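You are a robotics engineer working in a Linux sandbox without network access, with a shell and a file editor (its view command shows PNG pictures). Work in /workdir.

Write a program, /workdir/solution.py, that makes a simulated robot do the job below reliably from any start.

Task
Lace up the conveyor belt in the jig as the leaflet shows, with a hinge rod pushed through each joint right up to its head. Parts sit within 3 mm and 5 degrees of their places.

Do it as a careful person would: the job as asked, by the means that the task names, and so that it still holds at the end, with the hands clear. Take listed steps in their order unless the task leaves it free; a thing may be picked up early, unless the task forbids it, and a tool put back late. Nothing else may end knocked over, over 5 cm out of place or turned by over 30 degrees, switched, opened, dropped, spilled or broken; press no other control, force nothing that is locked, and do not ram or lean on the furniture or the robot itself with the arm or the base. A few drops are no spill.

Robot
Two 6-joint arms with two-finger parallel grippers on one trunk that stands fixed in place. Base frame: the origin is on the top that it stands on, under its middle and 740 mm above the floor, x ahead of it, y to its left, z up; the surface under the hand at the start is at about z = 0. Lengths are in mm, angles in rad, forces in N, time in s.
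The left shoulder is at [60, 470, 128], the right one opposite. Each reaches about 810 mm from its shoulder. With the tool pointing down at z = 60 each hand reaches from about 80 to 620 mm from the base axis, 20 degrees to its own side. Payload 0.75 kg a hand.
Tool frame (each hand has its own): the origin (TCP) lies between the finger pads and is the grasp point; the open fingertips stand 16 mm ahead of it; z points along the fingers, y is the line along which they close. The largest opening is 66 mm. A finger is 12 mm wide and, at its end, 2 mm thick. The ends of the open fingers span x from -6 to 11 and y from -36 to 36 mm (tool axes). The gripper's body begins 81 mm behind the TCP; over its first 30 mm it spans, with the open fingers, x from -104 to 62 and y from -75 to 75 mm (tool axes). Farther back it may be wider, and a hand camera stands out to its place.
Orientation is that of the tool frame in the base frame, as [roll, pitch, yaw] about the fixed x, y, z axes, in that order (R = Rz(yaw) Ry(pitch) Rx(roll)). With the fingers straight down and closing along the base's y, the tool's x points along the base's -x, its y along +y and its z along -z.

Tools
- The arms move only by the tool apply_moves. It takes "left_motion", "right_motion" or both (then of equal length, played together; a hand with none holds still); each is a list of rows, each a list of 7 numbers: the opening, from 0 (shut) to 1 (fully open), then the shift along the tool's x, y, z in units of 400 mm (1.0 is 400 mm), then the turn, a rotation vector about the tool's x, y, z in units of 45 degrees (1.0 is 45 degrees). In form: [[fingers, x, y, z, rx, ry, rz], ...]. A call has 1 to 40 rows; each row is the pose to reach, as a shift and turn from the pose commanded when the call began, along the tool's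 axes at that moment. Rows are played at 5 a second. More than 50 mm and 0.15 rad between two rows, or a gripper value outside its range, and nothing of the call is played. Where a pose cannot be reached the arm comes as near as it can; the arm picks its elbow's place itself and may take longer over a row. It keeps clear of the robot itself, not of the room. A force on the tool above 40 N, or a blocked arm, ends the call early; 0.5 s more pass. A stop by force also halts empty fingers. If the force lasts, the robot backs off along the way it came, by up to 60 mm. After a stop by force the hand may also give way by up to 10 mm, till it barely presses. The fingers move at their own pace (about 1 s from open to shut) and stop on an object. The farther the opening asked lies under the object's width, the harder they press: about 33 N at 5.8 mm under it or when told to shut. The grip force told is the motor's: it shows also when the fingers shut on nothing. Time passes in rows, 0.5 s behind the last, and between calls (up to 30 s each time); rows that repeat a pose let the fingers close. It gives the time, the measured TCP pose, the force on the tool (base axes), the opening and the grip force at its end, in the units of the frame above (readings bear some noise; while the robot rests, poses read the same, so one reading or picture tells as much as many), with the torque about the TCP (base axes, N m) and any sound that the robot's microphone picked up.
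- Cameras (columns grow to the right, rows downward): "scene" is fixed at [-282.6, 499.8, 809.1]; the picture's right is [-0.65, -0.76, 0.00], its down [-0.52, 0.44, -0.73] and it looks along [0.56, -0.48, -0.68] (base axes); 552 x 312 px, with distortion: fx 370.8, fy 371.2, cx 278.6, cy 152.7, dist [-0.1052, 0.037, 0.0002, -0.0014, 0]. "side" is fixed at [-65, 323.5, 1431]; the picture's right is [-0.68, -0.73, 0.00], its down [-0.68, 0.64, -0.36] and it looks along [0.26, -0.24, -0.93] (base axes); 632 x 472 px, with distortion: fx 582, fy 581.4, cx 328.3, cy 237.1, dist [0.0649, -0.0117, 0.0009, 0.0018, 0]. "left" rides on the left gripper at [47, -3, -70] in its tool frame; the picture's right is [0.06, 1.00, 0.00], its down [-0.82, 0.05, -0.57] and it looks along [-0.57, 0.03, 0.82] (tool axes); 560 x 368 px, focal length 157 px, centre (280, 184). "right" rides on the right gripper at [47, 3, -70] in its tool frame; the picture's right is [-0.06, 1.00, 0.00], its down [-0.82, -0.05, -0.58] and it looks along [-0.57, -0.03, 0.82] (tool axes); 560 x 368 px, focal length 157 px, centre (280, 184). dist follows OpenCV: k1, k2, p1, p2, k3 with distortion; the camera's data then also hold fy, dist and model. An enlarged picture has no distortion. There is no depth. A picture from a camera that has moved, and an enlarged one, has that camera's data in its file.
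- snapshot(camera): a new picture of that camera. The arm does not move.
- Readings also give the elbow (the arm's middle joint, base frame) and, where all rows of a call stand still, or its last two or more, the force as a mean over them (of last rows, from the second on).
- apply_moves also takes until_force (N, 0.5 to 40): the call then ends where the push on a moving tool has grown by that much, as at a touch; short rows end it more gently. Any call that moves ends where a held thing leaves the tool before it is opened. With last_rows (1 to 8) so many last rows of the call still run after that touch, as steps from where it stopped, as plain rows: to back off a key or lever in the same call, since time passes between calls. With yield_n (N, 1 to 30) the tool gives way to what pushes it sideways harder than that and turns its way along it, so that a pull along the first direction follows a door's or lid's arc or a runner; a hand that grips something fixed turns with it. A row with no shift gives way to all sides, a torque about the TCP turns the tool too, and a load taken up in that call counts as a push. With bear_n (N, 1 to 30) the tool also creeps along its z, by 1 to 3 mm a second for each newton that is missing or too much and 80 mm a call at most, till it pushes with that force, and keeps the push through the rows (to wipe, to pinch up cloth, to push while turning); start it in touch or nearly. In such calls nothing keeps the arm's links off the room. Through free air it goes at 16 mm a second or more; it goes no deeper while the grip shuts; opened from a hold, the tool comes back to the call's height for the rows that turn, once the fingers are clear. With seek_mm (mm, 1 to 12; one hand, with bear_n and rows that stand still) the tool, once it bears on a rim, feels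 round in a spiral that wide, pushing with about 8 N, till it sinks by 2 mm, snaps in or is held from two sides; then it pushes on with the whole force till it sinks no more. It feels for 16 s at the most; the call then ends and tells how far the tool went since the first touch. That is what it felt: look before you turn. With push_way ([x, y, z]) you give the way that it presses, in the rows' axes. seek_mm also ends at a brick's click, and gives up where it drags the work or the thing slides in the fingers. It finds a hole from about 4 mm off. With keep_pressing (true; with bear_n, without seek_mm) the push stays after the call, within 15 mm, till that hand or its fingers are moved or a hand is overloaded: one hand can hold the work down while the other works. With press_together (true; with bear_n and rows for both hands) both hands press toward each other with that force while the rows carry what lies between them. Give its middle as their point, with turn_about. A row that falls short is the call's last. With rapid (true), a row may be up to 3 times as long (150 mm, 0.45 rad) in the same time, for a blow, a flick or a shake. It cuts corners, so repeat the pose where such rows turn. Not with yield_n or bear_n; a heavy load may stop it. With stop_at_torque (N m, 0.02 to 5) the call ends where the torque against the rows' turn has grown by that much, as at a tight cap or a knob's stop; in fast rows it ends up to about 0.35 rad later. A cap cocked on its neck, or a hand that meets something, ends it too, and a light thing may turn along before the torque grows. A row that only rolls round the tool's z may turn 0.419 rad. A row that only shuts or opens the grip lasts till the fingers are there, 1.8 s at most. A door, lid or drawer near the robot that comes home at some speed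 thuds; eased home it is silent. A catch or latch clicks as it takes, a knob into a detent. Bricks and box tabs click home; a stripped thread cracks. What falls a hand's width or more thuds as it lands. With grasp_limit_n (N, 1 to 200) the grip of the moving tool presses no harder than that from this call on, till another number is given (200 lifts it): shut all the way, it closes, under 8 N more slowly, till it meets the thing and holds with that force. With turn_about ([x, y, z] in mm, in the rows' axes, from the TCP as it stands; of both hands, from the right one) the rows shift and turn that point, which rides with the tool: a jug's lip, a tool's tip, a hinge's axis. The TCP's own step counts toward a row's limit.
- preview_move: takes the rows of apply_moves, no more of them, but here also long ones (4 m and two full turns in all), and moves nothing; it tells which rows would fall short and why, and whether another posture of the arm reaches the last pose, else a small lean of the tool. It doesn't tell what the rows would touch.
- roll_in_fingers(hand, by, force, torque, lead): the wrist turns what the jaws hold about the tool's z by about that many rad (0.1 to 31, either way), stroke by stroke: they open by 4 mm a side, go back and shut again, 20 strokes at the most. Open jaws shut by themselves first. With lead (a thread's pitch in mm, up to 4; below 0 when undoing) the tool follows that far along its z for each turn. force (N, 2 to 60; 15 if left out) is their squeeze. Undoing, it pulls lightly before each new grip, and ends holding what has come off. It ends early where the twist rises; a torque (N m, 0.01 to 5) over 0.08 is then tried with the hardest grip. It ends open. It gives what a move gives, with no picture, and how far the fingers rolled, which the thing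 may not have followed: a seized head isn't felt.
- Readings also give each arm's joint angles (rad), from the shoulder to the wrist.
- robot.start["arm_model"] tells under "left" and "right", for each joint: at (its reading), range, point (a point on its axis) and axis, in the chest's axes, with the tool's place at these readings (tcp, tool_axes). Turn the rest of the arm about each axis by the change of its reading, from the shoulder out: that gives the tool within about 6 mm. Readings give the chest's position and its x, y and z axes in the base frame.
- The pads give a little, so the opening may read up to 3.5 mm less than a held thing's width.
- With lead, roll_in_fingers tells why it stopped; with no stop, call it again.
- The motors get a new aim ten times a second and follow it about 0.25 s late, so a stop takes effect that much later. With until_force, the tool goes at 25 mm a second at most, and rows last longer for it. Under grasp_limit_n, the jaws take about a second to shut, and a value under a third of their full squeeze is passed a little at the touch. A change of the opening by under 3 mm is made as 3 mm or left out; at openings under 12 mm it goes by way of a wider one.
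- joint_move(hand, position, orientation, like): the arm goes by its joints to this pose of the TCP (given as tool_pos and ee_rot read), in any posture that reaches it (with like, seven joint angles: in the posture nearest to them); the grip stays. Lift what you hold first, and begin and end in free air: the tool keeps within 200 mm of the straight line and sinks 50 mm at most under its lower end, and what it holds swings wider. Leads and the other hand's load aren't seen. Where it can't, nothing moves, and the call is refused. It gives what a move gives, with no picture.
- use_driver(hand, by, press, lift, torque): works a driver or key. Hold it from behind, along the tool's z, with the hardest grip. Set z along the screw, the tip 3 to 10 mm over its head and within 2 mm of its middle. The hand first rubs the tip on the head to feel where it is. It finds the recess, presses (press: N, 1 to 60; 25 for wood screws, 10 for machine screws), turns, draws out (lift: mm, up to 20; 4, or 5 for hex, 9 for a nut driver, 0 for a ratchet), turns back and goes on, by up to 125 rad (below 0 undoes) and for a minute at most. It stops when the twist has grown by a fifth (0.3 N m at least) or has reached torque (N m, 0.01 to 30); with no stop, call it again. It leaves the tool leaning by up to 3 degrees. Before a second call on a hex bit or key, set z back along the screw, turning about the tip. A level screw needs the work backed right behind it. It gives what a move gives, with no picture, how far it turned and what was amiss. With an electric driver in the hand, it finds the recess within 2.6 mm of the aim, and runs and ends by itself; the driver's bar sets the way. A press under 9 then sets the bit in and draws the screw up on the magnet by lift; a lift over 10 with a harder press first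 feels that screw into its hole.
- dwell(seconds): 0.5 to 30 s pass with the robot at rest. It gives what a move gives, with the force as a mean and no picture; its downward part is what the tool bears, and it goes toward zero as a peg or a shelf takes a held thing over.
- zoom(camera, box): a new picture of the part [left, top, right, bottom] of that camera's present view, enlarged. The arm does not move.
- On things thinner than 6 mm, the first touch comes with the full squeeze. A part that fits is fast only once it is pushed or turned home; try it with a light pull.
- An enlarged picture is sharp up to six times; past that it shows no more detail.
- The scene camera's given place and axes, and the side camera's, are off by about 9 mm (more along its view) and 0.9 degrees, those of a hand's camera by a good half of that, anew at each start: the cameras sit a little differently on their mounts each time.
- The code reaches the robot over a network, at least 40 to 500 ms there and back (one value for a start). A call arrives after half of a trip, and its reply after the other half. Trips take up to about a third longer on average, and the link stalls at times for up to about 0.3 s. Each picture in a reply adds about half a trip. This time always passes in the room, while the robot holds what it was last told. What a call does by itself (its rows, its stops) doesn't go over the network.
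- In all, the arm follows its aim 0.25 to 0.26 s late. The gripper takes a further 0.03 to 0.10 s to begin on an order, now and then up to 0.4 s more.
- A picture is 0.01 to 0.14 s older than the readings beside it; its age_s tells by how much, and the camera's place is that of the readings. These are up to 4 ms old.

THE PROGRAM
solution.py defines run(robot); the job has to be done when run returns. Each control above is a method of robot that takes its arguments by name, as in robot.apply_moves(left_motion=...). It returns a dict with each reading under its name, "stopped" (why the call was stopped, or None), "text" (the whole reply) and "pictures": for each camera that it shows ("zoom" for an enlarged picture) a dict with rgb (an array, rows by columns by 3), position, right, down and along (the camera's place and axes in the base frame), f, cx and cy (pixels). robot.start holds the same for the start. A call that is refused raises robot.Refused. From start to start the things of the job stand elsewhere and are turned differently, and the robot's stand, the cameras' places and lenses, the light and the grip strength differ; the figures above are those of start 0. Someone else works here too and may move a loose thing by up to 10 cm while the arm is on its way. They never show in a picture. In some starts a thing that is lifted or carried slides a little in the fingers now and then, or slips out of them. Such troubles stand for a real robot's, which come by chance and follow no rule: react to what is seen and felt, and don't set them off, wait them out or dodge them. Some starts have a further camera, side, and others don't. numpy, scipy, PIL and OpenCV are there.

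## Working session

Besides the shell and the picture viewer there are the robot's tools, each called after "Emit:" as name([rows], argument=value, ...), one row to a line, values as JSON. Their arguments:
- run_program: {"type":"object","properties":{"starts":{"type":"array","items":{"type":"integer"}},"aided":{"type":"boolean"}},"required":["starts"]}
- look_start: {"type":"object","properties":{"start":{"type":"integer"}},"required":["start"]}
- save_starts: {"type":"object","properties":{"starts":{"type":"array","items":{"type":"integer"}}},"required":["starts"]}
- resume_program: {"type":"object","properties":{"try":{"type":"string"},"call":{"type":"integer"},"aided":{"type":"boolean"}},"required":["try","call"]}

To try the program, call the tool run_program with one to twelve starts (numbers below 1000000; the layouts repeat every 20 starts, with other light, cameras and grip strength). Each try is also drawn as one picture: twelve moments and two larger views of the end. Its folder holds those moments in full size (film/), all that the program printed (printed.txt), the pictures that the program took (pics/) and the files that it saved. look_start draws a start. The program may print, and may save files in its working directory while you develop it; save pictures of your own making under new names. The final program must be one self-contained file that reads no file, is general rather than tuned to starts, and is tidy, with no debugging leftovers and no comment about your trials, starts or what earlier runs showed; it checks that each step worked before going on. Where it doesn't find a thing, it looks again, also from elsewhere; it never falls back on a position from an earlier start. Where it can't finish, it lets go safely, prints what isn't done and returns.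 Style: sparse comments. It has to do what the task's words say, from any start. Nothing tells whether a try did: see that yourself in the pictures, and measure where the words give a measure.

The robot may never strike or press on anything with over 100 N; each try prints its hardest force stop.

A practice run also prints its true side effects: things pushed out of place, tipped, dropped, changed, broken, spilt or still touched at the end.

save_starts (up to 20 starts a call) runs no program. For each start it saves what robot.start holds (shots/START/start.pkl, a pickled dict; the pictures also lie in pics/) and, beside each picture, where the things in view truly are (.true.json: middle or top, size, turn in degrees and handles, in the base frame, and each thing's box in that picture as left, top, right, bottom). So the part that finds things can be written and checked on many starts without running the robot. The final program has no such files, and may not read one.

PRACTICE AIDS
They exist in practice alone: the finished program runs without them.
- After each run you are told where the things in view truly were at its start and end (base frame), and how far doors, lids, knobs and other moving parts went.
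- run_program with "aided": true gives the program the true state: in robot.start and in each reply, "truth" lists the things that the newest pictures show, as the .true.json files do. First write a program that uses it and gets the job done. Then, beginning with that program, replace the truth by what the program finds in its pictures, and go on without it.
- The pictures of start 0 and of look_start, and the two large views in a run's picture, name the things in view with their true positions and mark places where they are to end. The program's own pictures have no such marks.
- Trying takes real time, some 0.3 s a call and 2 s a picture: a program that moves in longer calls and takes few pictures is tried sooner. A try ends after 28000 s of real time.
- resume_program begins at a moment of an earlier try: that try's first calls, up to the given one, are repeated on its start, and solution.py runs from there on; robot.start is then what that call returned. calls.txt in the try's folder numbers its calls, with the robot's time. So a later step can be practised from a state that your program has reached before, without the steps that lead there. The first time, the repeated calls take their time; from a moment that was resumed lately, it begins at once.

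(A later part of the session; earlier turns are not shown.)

View /workdir/pics/a.png

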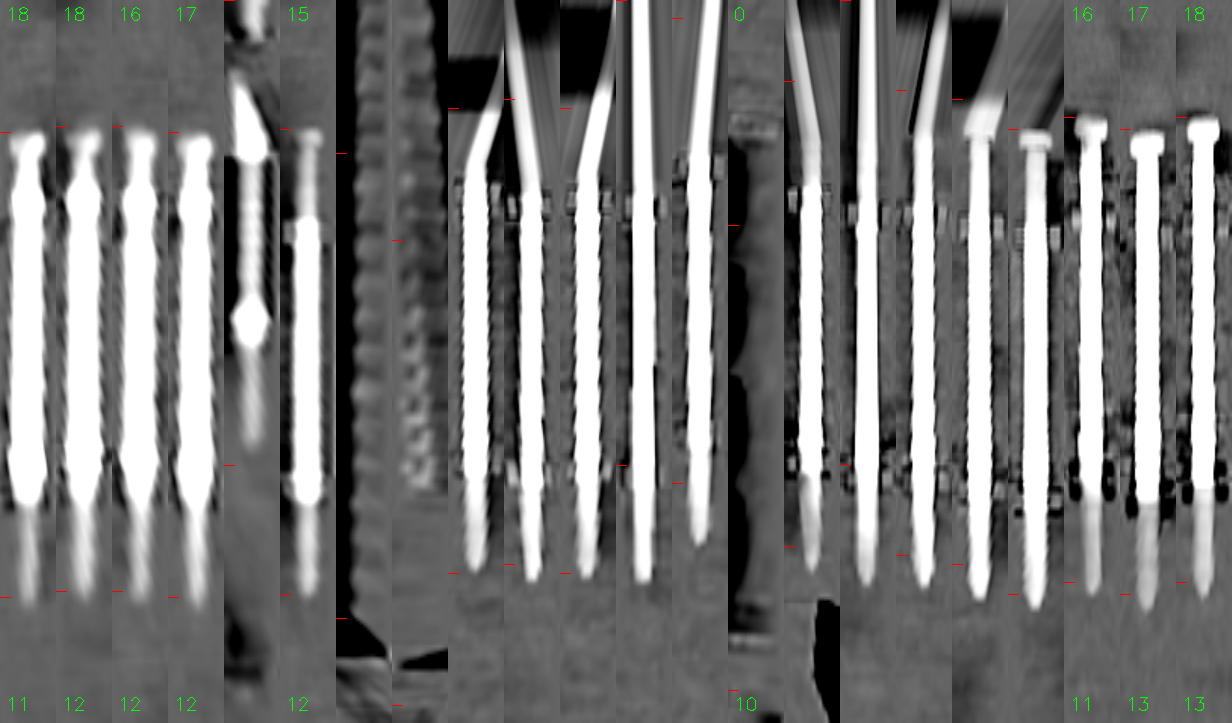

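```bash
cd /workdir && ls && wc -l src/*.py && cat build.py && cat src/a_geom.py
```

```text
build.py
dev
e1.py
e2.py
e3.py
e4.py
e5.py
lib0.py
mont.py
pics
runs
shots
solution.py
src
start0
  129 src/a_geom.py
  193 src/b_view.py
  249 src/c_map.py
  142 src/d_arm.py
  196 src/e_job.py
   40 src/z_debug.py
  949 total
import glob,sys,re
final='final' in sys.argv
s=''.join(open(f).read() for f in sorted(glob.glob('/workdir/src/[a-%s]_*.py'%('y' if final else 'z'))))
if final: s=''.join(l for l in s.splitlines(True) if not l.rstrip().endswith('#D'))
open('/workdir/solution.py','w').write(s);compile(s,'solution.py','exec');print(len(s.splitlines()),'lines')
"""Laces a modular conveyor belt in its jig, guided by the two hand cameras.

Lengths are in mm. A module's frame has x across it, y along its hinges and z up from its underside.
The jig's frame is that of the clamped belt end. A rod's frame has x from its head's back to its tip.
"""
import cv2
import numpy as np
from numpy.linalg import inv, norm, solve
from scipy import ndimage
from scipy.spatial.transform import Rotation

LEAFLET = [("module", 1), ("rod", 1), ("module", 2), ("rod", 2), ("module", 3), ("module", 4), ("module", 5),
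           ("rod", 3), ("rod", 4), ("rod", 5)]
FLIGHT_SLOTS = (1, 4)

PITCH, HALF_LENGTH, THICK, KNUCKLE = 38.0, 75.5, 16.0, 18.0
PLATE_Z, RACK_Z = 30.0, 25.0
ROD_LENGTH, HEAD = 155.0, 4.0
FINGER_X, FINGER_Z, OPEN = 2.9, 16.0, 66.0
SIDES = {"left": 1, "right": -1}


# ---------------------------------------------------------------- geometry

def pose(p=(0, 0, 0), r=(0, 0, 0)):
    T = np.eye(4)
    T[:3, :3] = cv2.Rodrigues(np.array(r, float))[0]
    T[:3, 3] = p
    return T


def step(x):
    return pose(x[:3], x[3:])


def twist(T):
    return np.r_[T[:3, 3], Rotation.from_matrix(T[:3, :3]).as_rotvec()]


def shift(x=0.0, y=0.0, z=0.0):
    T = np.eye(4)
    T[:3, 3] = x, y, z
    return T


def turn(axis, angle):
    i, j = (axis + 1) % 3, (axis + 2) % 3
    T = np.eye(4)
    T[i, i] = T[j, j] = np.cos(angle)
    T[j, i] = np.sin(angle)
    T[i, j] = -T[j, i]
    return T


def flat(x, y, z, yaw):
    return shift(x, y, z) @ turn(2, yaw)


def yaw_of(T):
    return np.arctan2(T[1, 0], T[0, 0])


def apply(T, points):
    return np.asarray(points, float) @ T[:3, :3].T + T[:3, 3]


def spread(*groups):
    """Covariance from standard deviations: three of position, three of rotation."""
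    return np.diag(np.concatenate([np.broadcast_to(g, 3) for g in groups]) ** 2.0)


def fingers_at(x, y, z, heading, lean=0.0):
    """Tool pose with the fingertips' middle at x, y, z. The camera trails the heading; lean tips the wrist back."""
    return flat(x, y, z, heading) @ turn(1, np.pi - lean) @ shift(-FINGER_X, 0, -FINGER_Z)


def forward(q, side):
    return (shift(60, 470 * SIDES[side], 128) @ turn(2, q[0]) @ turn(1, q[1]) @ shift(59.55, 0, 300)
            @ turn(1, q[2] - np.pi / 2) @ shift(300) @ turn(0, q[3]) @ turn(1, q[4]) @ turn(0, q[5])
            @ shift(199.7) @ turn(1, np.pi / 2))


def wrist_of(T, side):
    return T[:3, 3] - 199.7 * T[:3, 2] - [60, 470 * SIDES[side], 128]


def joints(T, side):
    w, upper, bend = wrist_of(T, side), np.hypot(59.55, 300), np.arctan2(59.55, 300)
    elbow = np.arccos(np.clip((w @ w - upper ** 2 - 300 ** 2) / (600 * upper), -1, 1))
    swing = np.arctan2(w[1], w[0])
    shoulder = np.arctan2(norm(w[:2]), w[2]) - np.arctan2(300 * np.sin(elbow), upper + 300 * np.cos(elbow)) - bend
    W = (turn(2, swing) @ turn(1, shoulder + elbow + bend - np.pi / 2)).T @ T @ turn(1, -np.pi / 2)
    return np.array([swing, shoulder, elbow + bend, np.arctan2(W[1, 0], -W[2, 0]),
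                     np.arccos(np.clip(W[0, 0], -1, 1)), np.arctan2(W[0, 1], W[0, 2])])


# ---------------------------------------------------------------- shapes, as lists of convex parts

def box(xs, ys, zs):
    return np.array([[x, y, z] for x in xs for y in ys for z in zs], float)


def module_parts():
    arc = np.linspace(-np.pi / 2, np.pi / 2, 9)
    profile = np.vstack([np.c_[PITCH / 2 + 8 * np.cos(arc), 8 + 8 * np.sin(arc)], [[9, THICK], [9, 0]]])
    knuckles = [np.array([[s * x, s * (66.5 - PITCH * k + e), z] for e in (-KNUCKLE / 2, KNUCKLE / 2) for x, z in profile])
                for s in (-1, 1) for k in range(4)]
    return [box((-10.5, 10.5), (-HALF_LENGTH, HALF_LENGTH), (0, THICK))] + knuckles


def barrel(*rings):
    around = np.linspace(0, 2 * np.pi, 16, endpoint=False)
    return np.array([[x, r * np.cos(a), r * np.sin(a)] for x, r in rings for a in around])


def finger_parts(width):
    blade = [[7.8, -.2, 16], [7.8, 2.1, 16], [-1.9, -.2, 16], [-1.9, 2.1, 16], [12.2, 11, -5], [14, 20, -22],
             [-24, 6, -45], [-24, 30, -45]]
    base = [[15, 14, -26], [15, 150, -26], [-24, 6, -45], [-30, 8, -85], [-30, 150, -85]]
    return [(np.array(part) + [0, width / 2, 0]) * [1, s, 1] for part in (blade, base) for s in (1, -1)]


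FIN = box((-2.5, 2.5), (-60, 60), (15, 52))
CLAMP = box((0, 52), (-72, 72), (15.5, 21))
FENCE = [box((x, x + 58), (76.5, 88.5), (-6, 15)) for x in range(-237, 50, 58)]
PLATE = [box((x, x + 58), (-82, 80), (-6, 1.5)) for x in range(-237, 50, 58)]
SHAPES = {"flat": module_parts(), "flight": module_parts() + [FIN], "end": module_parts()[:5],
          "rod": [barrel((0, 5), (HEAD, 5)), barrel((HEAD, 3), (ROD_LENGTH - 8, 3), (ROD_LENGTH, 1.5))]}
HALF_TURN = turn(2, np.pi)
```

```bash
cd /workdir && cat src/b_view.py src/c_map.py
```

```text
# ---------------------------------------------------------------- pictures

class View:
    """One hand picture. Poses named M are those of a thing in the camera's frame."""

    def __init__(self, picture, scale=1.0):
        rgb = picture["rgb"].astype(np.float32)
        self.size = rgb.shape[:2]
        self.f = np.array([picture["f"], picture.get("fy") or picture["f"]])
        self.centre = np.array([picture["cx"], picture["cy"]]) - 0.5
        self.scale = scale
        self.light = rgb.mean(2)
        red, blue = rgb[..., 0] + 10, rgb[..., 2] + 10
        hue = np.log(blue / red)
        grey = hue[(abs(hue - 0.05) < 0.3) & (self.light > 70)]
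        cast = np.float32(np.median(grey) if grey.size > 500 else 0.08)
        self.blue, self.tint = hue - cast, blue - red * np.exp(cast)
        self.white = self.light * np.exp(-1.5 * np.clip(self.blue, -0.15, 0.5))
        self.hidden = self.blank()

    def blank(self):
        return np.zeros(self.size, np.uint8)

    def pixels(self, points):
        return points[..., :2] / np.maximum(points[..., 2:], 2) * self.f + self.centre

    def paint(self, M, parts, mask=None):
        mask = self.blank() if mask is None else mask
        for part in parts:
            points = apply(M, part)
            if points[:, 2].max() > 5:
                corners = np.round(self.pixels(points) * 16).astype(np.int32)
                cv2.fillConvexPoly(mask, cv2.convexHull(corners), 1, shift=4)
        return mask

    def inside(self, uv, border=4):
        return np.all((uv > border) & (uv < np.array(self.size[::-1]) - 1 - border), axis=-1)

    def ground(self, M, middle, half, cell, z):
        """Pixels of a square grid on a level plane; M is the base frame in the camera's."""
        y, x = np.mgrid[-half:half + 1, -half:half + 1] * cell
        points = apply(M, np.dstack([x + middle[0], y + middle[1], np.full(x.shape, z)]))
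        return np.where(points[..., 2:] > 5, self.pixels(points), -10)

    def rod_along(self, M):
        """The rod that lies along the x axis of M, near its origin, or None. Both ends have to show."""
        x, y = np.mgrid[-120:121, -9:9.1:0.5]
        for _ in range(3):
            where = self.pixels(apply(M, np.dstack([x, y, 0 * x])))
            patch = np.log(ndimage.uniform_filter1d(sample(self.white, where), 3, axis=0) + 10)
            patch -= np.maximum(patch[:, :4].mean(1), patch[:, -4:].mean(1))[:, None]
            mass = np.maximum(patch - 0.03, 0)[60:-60] + 1e-6
            slope, offset = np.polyfit(x[60:-60, 0], (mass * y[0]).sum(1) / mass.sum(1), 1, w=mass.sum(1) ** 0.5)
            M = M @ flat(0, offset, 0, slope)
        ridge = np.clip(patch[:, 15:22].mean(1) / 0.1, 0, 1) - 0.5
        first = np.argmax(np.convolve(ridge, np.ones(int(ROD_LENGTH)), "valid"))
        last = first + int(ROD_LENGTH)
        shown = sample(1 - self.hidden.astype(np.float32), where, cv2.BORDER_CONSTANT)[:, 18] > 0.5
        if first < 8 or last > 232 or not (shown[first - 5:first + 12].all() and shown[last - 12:last + 5].all()):
            return None
        bulk = np.maximum(patch, 0).sum(1)
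        heads = [bulk[i - 3:i + 4].max() / max(patch[j - 3:j + 4, 15:22].mean(), 0.05)
                 for i, j in ((first + 2, first + 10), (last - 2, last - 10))]
        if max(heads) < 1.2 * min(heads):
            return None
        return M @ (shift(first - 120.5) if heads[0] > heads[1] else shift(last - 120.5) @ HALF_TURN)

    def outline(self, M, parts, blocked):
        """Points on the visible silhouette: in the thing's frame, with their outward normals in the picture."""
        points, normals, weights, gap = [np.zeros((0, 3))], [np.zeros((0, 2))], [np.zeros(0)], 3 * self.scale
        for part in parts:
            seen = apply(M, part)
            if seen[:, 2].min() < 5:
                continue
            uv = self.pixels(seen)
            a = cv2.convexHull(uv.astype(np.float32), returnPoints=False)[:, 0]
            b = np.roll(a, -1)
            length = norm(uv[b] - uv[a], axis=1) + 1e-9
            count = np.minimum(length / gap + 1, 120).astype(int)
            k = np.repeat(np.arange(len(a)), count)
            t = ((np.arange(len(k)) - (np.cumsum(count) - count)[k] + 0.5) / count[k])[:, None]
            points.append(part[a[k]] * (1 - t) + part[b[k]] * t)
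            normals.append((uv[b] - uv[a])[k, ::-1] * [1, -1] / length[k, None])
            weights.append(np.minimum(length / count / gap, 1)[k])
        points, normals, weights = (np.concatenate(v) for v in (points, normals, weights))
        uv, along = self.pixels(apply(M, points)), normals[:, ::-1] * [1, -1]
        keep = self.inside(uv) & (weights > 0.1)
        own = self.paint(M, parts) | blocked
        for mask, offset in ((blocked, -2 * normals), (own, 2 * normals), (own, 2.5 * normals + 1.5 * along),
                             (own, 2.5 * normals - 1.5 * along)):
            u, v = np.round(np.where(keep[:, None], uv + offset, 0)).astype(int).T
            keep &= mask[v, u] == 0
        return points[keep], normals[keep], weights[keep]

    def edges(self, uv, normals, reach, colour):
        """How far along each normal the thing's edge lies; NaN where none is found."""
        t = np.arange(-reach - 3, reach + 3.01, 0.5)
        where = uv[:, None] + normals[:, None] * t[:, None]
        if colour == "blue":
            signal, blue = sample(self.tint, where), sample(self.blue, where)
            valid = (blue[:, :-12] > BLUE) & (blue[:, 12:] < BLUE) | (blue[:, 3:-9] > BLUE) & (blue[:, 9:-3] < BLUE)
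        elif colour == "white":
            signal = sample(self.white, where)
            valid = (signal[:, 3:-9] > 70) & (signal[:, 3:-9] > 1.06 * signal[:, 9:-3])
        else:
            signal = -sample(self.light, where)
            valid = (signal[:, :-12] > -90) & (signal[:, 12:] < 1.5 * signal[:, :-12])
        slope = -ndimage.gaussian_filter1d(signal, 1.4, axis=1, order=1)
        left, mid, right = slope[:, 5:-7], slope[:, 6:-6], slope[:, 7:-5]
        valid &= (mid >= left) & (mid >= right) & (mid > 1)
        best = np.argmax(valid * np.sqrt(abs(mid)) / (1 + (t[6:-6] / reach) ** 2), axis=1)
        left, mid, right, valid = (v[np.arange(len(uv)), best] for v in (left, mid, right, valid))
        fine = 0.25 * (right - left) / np.maximum(2 * mid - left - right, 1e-6)
        return np.where(valid, t[6 + best] + fine, np.nan)


BLUE = 0.42


def sample(image, where, border=cv2.BORDER_REPLICATE):
    where = where.astype(np.float32)
    return cv2.remap(image, where[..., 0], where[..., 1], cv2.INTER_LINEAR, borderMode=border)


class Fit:
    """Moves a pose M so that its outline meets the picture's edges, held back by a prior M0 with covariance S."""

    def __init__(self, view, outline, colour, M0, S, start=None, reaches=(6, 4, 3, 2)):
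        self.M, self.share, self.count = M0 if start is None else start, 0.0, 0.0
        prior = np.zeros((7, 7))
        prior[:6, :6], prior[6, 6] = inv(S), (0.8 if colour == "white" else 0.25) ** -2
        swell = 0.0
        for reach in reaches:
            points, normals, weights = outline(self.M)
            if weights.sum() < 8:
                self.share = 0.0
                return
            uv = view.pixels(apply(self.M, points))
            offsets = view.edges(uv, normals, np.ceil(reach * np.sqrt(view.scale)), colour)
            found = np.isfinite(offsets)
            targets = uv + normals * np.nan_to_num(offsets)[:, None]
            for tolerance in (reach / 3, reach / 4, reach / 5):
                seen = apply(self.M, points)
                error = ((targets - view.pixels(seen)) * normals).sum(1) - swell
                pull = normals * view.f / seen[:, 2:]
                pull = np.c_[pull, -(pull * seen[:, :2]).sum(1) / seen[:, 2]] @ self.M[:3, :3]
                J = np.c_[pull, np.cross(points, pull), np.ones(len(pull))]
                w = found * weights / (1 + (error / tolerance) ** 2 / view.scale) / (0.25 * view.scale)
                A, g = J.T @ (J * w[:, None]), J.T @ (w * error)
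                d = solve(A + prior, g + prior @ np.r_[twist(inv(self.M) @ M0), -swell])
                self.M, swell = self.M @ step(d[:6]), swell + d[6]
                g, error = g - A @ d, error - J @ d
        good = found & (abs(error) < 0.8 * np.sqrt(view.scale))
        self.count, self.share = weights[good].sum(), weights[good].sum() / weights.sum()
        coupling = A[:6, 6] / (A[6, 6] + prior[6, 6])
        self.A = A[:6, :6] - np.outer(coupling, A[6, :6])
        self.g = g[:6] - coupling * (g[6] - prior[6, 6] * swell)
        change = twist(inv(M0) @ self.M)
        self.surprise = np.sqrt(change @ solve(S, change))
        self.points, self.good, self.swell = points, good, swell


def finger_edges(view, M, width):
    """The fingers' silhouette edges in the tool's frame, like View.outline."""
    points, normals = [], []
    for s in (1, -1):
        for a, b, count, sign in (([8.2, 3, 14], [11.9, 10.5, -4], 14, -1), ([5.4, -.14, 16], [0, -.14, 16], 6, 1),
                                  ([-2.8, .1, 13.6], [-22.9, 5.75, -42], 24, 1)):
            line = (np.linspace(a, b, count) + [0, width / 2, 0]) * [1, s, 1]
            along = np.gradient(view.pixels(apply(M, line)), axis=0) * s * sign
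            points.append(line)
            normals.append(along[:, ::-1] * [-1, 1] / norm(along, axis=1)[:, None])
    points, normals = np.vstack(points), np.vstack(normals)
    keep = view.inside(view.pixels(apply(M, points)))
    return points[keep], normals[keep], np.ones(keep.sum())


def camera_mount(view, side, width):
    """The camera's pose in the tool's frame, from where it sees the open fingers."""
    nominal = np.eye(4)
    nominal[:3, :3] = Rotation.from_euler("xyz", [-35.12, 0, 90 - 3.44 * SIDES[side]], degrees=True).as_matrix()
    nominal[:3, 3] = 47.15, -2.8 * SIDES[side], -70.05
    M0 = inv(nominal)
    points, normals, _ = finger_edges(view, M0, width)
    grid = np.mgrid[-13:13.1:1.3, -13:13.1:1.3, -20:20.1:2.5].reshape(3, -1).T
    uv = view.pixels(apply(M0, points) + grid[:, None])
    shade, across = np.log(view.light + 20), normals * 2 * view.scale
    contrast = np.minimum(sample(shade, uv + across) - sample(shade, uv - across), 0.5).sum(1)
    start = shift(*grid[contrast.argmax()]) @ M0
    fit = Fit(view, lambda M: finger_edges(view, M, width), "dark", start, spread(5, 0.008), reaches=(5, 4, 3, 2))
    return inv(fit.M), fit.share


# ---------------------------------------------------------------- the map

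LYING = spread((40, 40, 0.3), (0.003, 0.003, 0.2))
JOINT_OFFSET = np.array([.025, .04, .04, .06, .06, .05])
JOINT_DRIFT = np.array([.005, .009, .009, .010, .010, .010])


class Thing:
    def __init__(self, kind, block):
        self.kind, self.block, self.base = kind, block, np.eye(4)
        self.slot, self.fin, self.seen = None, 0.0, None

    @property
    def parts(self):
        return SHAPES[self.kind]

    @property
    def colour(self):
        return "white" if self.kind == "rod" else "blue"


class Map:
    """A Kalman filter over the things' poses and the errors of the arms' joint readings."""

    def __init__(self):
        self.x, self.P = np.zeros(0), np.zeros((0, 0))
        self.things, self.jig = [], None

    def block(self, variances):
        n = len(self.x)
        self.x, self.P = np.r_[self.x, np.zeros(len(variances))], np.pad(self.P, (0, len(variances)))
        self.P[n:, n:] = np.diag(variances)
        return np.arange(n, len(self.x))

    def put(self, thing, T, S):
        b = thing.block
        thing.base, self.x[b], self.P[b], self.P[:, b] = T, 0, 0, 0
        self.P[np.ix_(b, b)] = S

    def loosen(self, thing, S):
        self.P[np.ix_(thing.block, thing.block)] += S

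    def drift(self, block, travel):
        keep = np.exp(-0.02 - travel / 1.5)
        self.x[block] *= keep
        self.P[block] *= keep
        self.P[:, block] *= keep
        self.P[block, block] += JOINT_DRIFT ** 2 * (1 - keep ** 2)

    def pose(self, thing):
        return thing.base @ step(self.x[thing.block])

    def camera(self, view):
        return view.arm.tool(view.q) @ view.arm.mount

    def relative(self, view, thing):
        return inv(self.camera(view)) @ self.pose(thing)

    def linearise(self, view, thing):
        M, H = self.relative(view, thing), np.zeros((6, len(self.x)))
        back = inv(M)
        for i in np.r_[view.arm.offset, thing.block]:
            self.x[i] += 1e-5
            H[:, i] = twist(back @ self.relative(view, thing)) / 1e-5
            self.x[i] -= 1e-5
        H[:, view.arm.wander] = H[:, view.arm.offset]
        return M, H

    def blocked(self, view, thing, T):
        """What may hide the outline of a thing at T, or has its colour."""
        mask, eye = view.hidden.copy(), inv(self.camera(view))
        for other in self.things:
            if other is not thing and other.kind != "rod":
                view.paint(eye @ self.pose(other), other.parts, mask)
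        if thing.kind == "end":
            view.paint(eye @ T, [CLAMP] + FENCE, mask)
        elif self.jig:
            view.paint(eye @ self.pose(self.jig), [CLAMP] + FENCE + PLATE * bool(T[2, 3] < PLATE_Z - 3), mask)
        return cv2.dilate(mask, np.ones((3, 3)))

    def measure(self, view, thing, start=None):
        M, H = self.linearise(view, thing)
        view.floor = spread(0.1 + 0.001 * norm(M[:3, 3]), 0.003)
        S = H @ self.P @ H.T + view.floor
        blocked = self.blocked(view, thing, self.pose(thing))
        reach = np.clip(2.5 * np.sqrt(np.trace(S[:3, :3])) * view.f[0] / norm(M[:3, 3]) / np.sqrt(view.scale), 5, 10)
        reaches = (5, 4, 3, 2) if start is not None else (reach, reach, 4, 3, 2)
        return Fit(view, lambda M: view.outline(M, thing.parts, blocked), thing.colour, M, S, start, reaches)

    def fuse(self, view, thing, fit):
        soften = inv(np.eye(6) + fit.A @ view.floor)
        A, g, x0 = soften @ fit.A, soften @ fit.g, self.x.copy()
        for _ in range(3):
            M, H = self.linearise(view, thing)
            gain = self.P @ H.T @ inv(np.eye(6) + A @ H @ self.P @ H.T)
            self.x = x0 + gain @ (g - A @ (twist(inv(fit.M) @ M) + H @ (x0 - self.x)))
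        self.P -= gain @ A @ H @ self.P
        self.P = (self.P + self.P.T) / 2
        thing.seen = view
        if thing.kind in ("flat", "flight") and thing.slot is None:
            self.tell_kind(view, thing, fit.M)

    def tell_kind(self, view, thing, M):
        body = cv2.dilate(view.paint(M, SHAPES["flat"]), np.ones((4, 4))) | self.blocked(view, thing, self.pose(thing))
        fin = (view.paint(M, [FIN]) > 0) & (body == 0)
        thing.fin += np.clip(np.sum(np.where(view.blue[fin] > BLUE, 1, -1)) / view.scale ** 2, -100, 100)
        if abs(thing.fin) > 10:
            thing.kind = "flight" if thing.fin > 0 else "flat"

    def exposed(self, view, thing, M=None):
        """The share of a thing's points that lie in the picture and not behind the fingers."""
        points = apply(self.relative(view, thing) if M is None else M, np.vstack(thing.parts))
        uv = view.pixels(points)
        u, v = uv[view.inside(uv) & (points[:, 2] > 5)].astype(int).T
        return np.sum(view.hidden[v, u] == 0) / len(points)

    def track(self, view, thing):
        if self.exposed(view, thing) < 0.25 or norm(self.relative(view, thing)[:3, 3]) > 520:
            return False
        fit = self.measure(view, thing)
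        if not (fit.share > 0.75 and fit.surprise < 5):
            start = self.match(view, thing, self.pose(thing), 22, np.radians([-6, -3, 0, 3, 6]))[1]
            fit = self.measure(view, thing, inv(self.camera(view)) @ start)
        if fit.share > 0.65 and fit.count > 10 and fit.surprise < 6:
            self.fuse(view, thing, fit)
        return thing.seen is view

    def match(self, view, thing, T, radius, turns):
        """Template search over places near T, in the picture as laid flat on the plane of the thing."""
        C, cell = self.camera(view), 1.0 if thing.kind == "rod" else 2.5
        middle = apply(T, np.vstack(thing.parts).min(0) / 2 + np.vstack(thing.parts).max(0) / 2)
        half, margin, z = int(95 / cell), int(radius / cell), T[2, 3] + (0 if thing.kind == "rod" else 8)
        where = view.ground(inv(C), middle, half + margin, cell, z)
        if thing.kind == "rod":
            evidence = 2 * ridges(sample(view.white, where), cell) - 1
        else:
            evidence = np.clip((sample(view.blue, where) - BLUE) * 6, -1, 1)
        taken = view.hidden if thing.kind == "end" else self.blocked(view, thing, T)
        evidence *= sample(1 - taken.astype(np.float32), where, cv2.BORDER_CONSTANT)
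        best = (-1.0, T)
        for angle in turns:
            turned = shift(*middle) @ turn(2, angle) @ shift(*-middle) @ T
            shape = np.zeros((2 * half + 1, 2 * half + 1), np.float32)
            for part, value in [(p, 1) for p in thing.parts] + [(CLAMP, 0)] * (thing.kind == "end"):
                rays = apply(turned, part) - C[:3, 3]
                cast = C[:2, 3] + rays[:, :2] * (z - C[2, 3]) / np.minimum(rays[:, 2:], -1)
                corners = np.round(((cast - middle[:2]) / cell + half) * 16).astype(np.int32)
                cv2.fillConvexPoly(shape, cv2.convexHull(corners), value, shift=4)
            template = (1.5 * shape - 0.5 * cv2.dilate(shape, np.ones((7, 7)))) / max(shape.sum(), 1) ** 0.5
            _, score, _, (i, j) = cv2.minMaxLoc(cv2.matchTemplate(evidence, template, cv2.TM_CCORR))
            if score > best[0]:
                best = (score, shift((i - margin) * cell, (j - margin) * cell) @ turned)
        return best

    def adopt(self, view, kind, T, S=LYING):
        """Takes a thing at T into the map if the picture bears it out."""
        thing = Thing(kind, self.block(np.zeros(6)))
        self.put(thing, T, S)
        fit = self.measure(view, thing, self.relative(view, thing))
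        if fit.share < 0.75 or fit.count < (12 if kind == "end" else 25) or fit.surprise > 5 or self.exposed(view, thing, fit.M) < 0.6:
            self.x, self.P = self.x[:-6], self.P[:-6, :-6]
            return None
        self.fuse(view, thing, fit)
        middle = [ROD_LENGTH / 2 * (kind == "rod"), 0, 0]
        self.things = [t for t in self.things if t.slot is not None or t.colour != thing.colour or t.seen is view
                       or norm(apply(self.pose(t), middle) - apply(self.pose(thing), middle)) > 40 - 22 * (kind == "rod")]
        self.things.append(thing)
        if kind == "end":
            self.jig, thing.slot = thing, 0
        return thing

    def floor_at(self, p):
        x, y, _ = apply(inv(self.pose(self.jig)), p) if self.jig else (np.inf, 0, 0)
        return PLATE_Z if -237 < x < 55 and -82 < y < 88 else 0.0

    def discover_modules(self, view):
        tried = view.blank()
        for _ in range(10):
            C, known = self.camera(view), view.hidden | tried
            for thing in self.things:
                if thing.kind != "rod" and (thing.seen is view or thing.slot is not None):
                    view.paint(self.relative(view, thing), thing.parts, known)
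            fresh = (view.blue > BLUE) & (cv2.dilate(known, np.ones((7, 7))) == 0)
            count, labels, stats, centres = cv2.connectedComponentsWithStats(fresh.astype(np.uint8))
            blobs = []
            for k in range(1, count):
                ray = C[:3, :3] @ np.r_[(centres[k] - view.centre) / view.f, 1]
                depth = (10 - C[2, 3]) / min(ray[2], -1e-3)
                p = C[:3, 3] + depth * ray
                area = stats[k, cv2.CC_STAT_AREA] * (depth / view.f[0]) ** 2
                if area > 1000 and -ray[2] > 0.6 * norm(ray) and -100 < p[0] < 720 and abs(p[1]) < 600:
                    blobs.append((depth * norm(ray), k, p, area))
            if not blobs:
                return
            _, k, p, area = min(blobs)
            z, options = self.floor_at(p), []
            for kind in ("flat", "flight") + ("end",) * (self.jig is None):
                turns = np.radians(np.arange(-40, 41, 5) if kind == "end" else np.arange(0, 180, 7.5))
                T = flat(p[0], p[1], PLATE_Z if kind == "end" else z, 0)
                options.append((*self.match(view, Thing(kind, None), T, 50 if area < 12000 else 110, turns), kind))
            options.sort(key=lambda o: -o[0])
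            if not any(self.adopt(view, kind, T) for _, T, kind in options[:2]):
                tried[labels == k] = 1

    def discover_rods(self, view, z):
        C, half, cell = self.camera(view), 170, 1.5
        middle = C[:3, 3] + 0.25 * (C[2, 3] - z) * C[:3, 2]
        where = view.ground(inv(C), middle, half, cell, z)
        known = view.hidden.copy()
        for thing in self.things:
            if thing.kind == "rod" and thing.seen is view:
                view.paint(self.relative(view, thing), thing.parts, known)
        free = sample(1 - cv2.dilate(known, np.ones((5, 5))).astype(np.float32), where, cv2.BORDER_CONSTANT)
        evidence = ridges(sample(view.white, where), cell) * free
        score, angles = np.zeros_like(evidence), np.zeros_like(evidence)
        for angle in np.arange(0, 180, 2.0):
            warp = cv2.getRotationMatrix2D((half, half), angle, 1)
            level = cv2.warpAffine(evidence, warp, evidence.shape)
            line, longer = (cv2.blur(level, (n, 3), borderType=cv2.BORDER_CONSTANT) for n in (101, 131))
            line -= 0.6 * (131 * longer - 101 * line) / 30 + (np.roll(line, 6, 0) + np.roll(line, -6, 0)) / 2
            line = cv2.warpAffine(line, warp, evidence.shape, flags=cv2.INTER_LINEAR | cv2.WARP_INVERSE_MAP)
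            angles[line > score], score = angle, np.maximum(score, line)
        found = []
        while score.max() > 0.45 and len(found) < 8:
            at = np.array(cv2.minMaxLoc(score)[3])
            angle = np.radians(angles[at[1], at[0]])
            found.append(view.rod_along(inv(C) @ flat(*middle[:2] + (at - half) * cell, z, angle)))
            ends = at + np.outer([80, -80], [np.cos(angle), np.sin(angle)])
            cv2.line(score, *map(tuple, ends.astype(int).tolist()), 0, 14)
        for M in found:
            if M is not None:
                self.adopt(view, "rod", self.laid(view, M, z), ROD_LYING)

    def laid(self, view, M, z):
        """The level pose at height z of a rod that is seen at M."""
        C = self.camera(view)
        rays = apply(C @ M, [[0, 0, 0], [ROD_LENGTH, 0, 0]]) - C[:3, 3]
        head, tip = C[:3, 3] + rays * (z - C[2, 3]) / rays[:, 2:]
        return flat(*(head + tip) / 2, np.arctan2(*(tip - head)[1::-1])) @ shift(-ROD_LENGTH / 2)


ROD_LYING = spread((30, 30, 0.3), (0.001, 0.004, 0.1))


def ridges(white, cell):
    brush = cv2.getStructuringElement(cv2.MORPH_ELLIPSE, (int(7.5 / cell) * 2 + 1,) * 2)
    return np.clip(cv2.morphologyEx(np.log(cv2.blur(white, (3, 3)) + 10), cv2.MORPH_TOPHAT, brush) / 0.15, 0, 1)
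```

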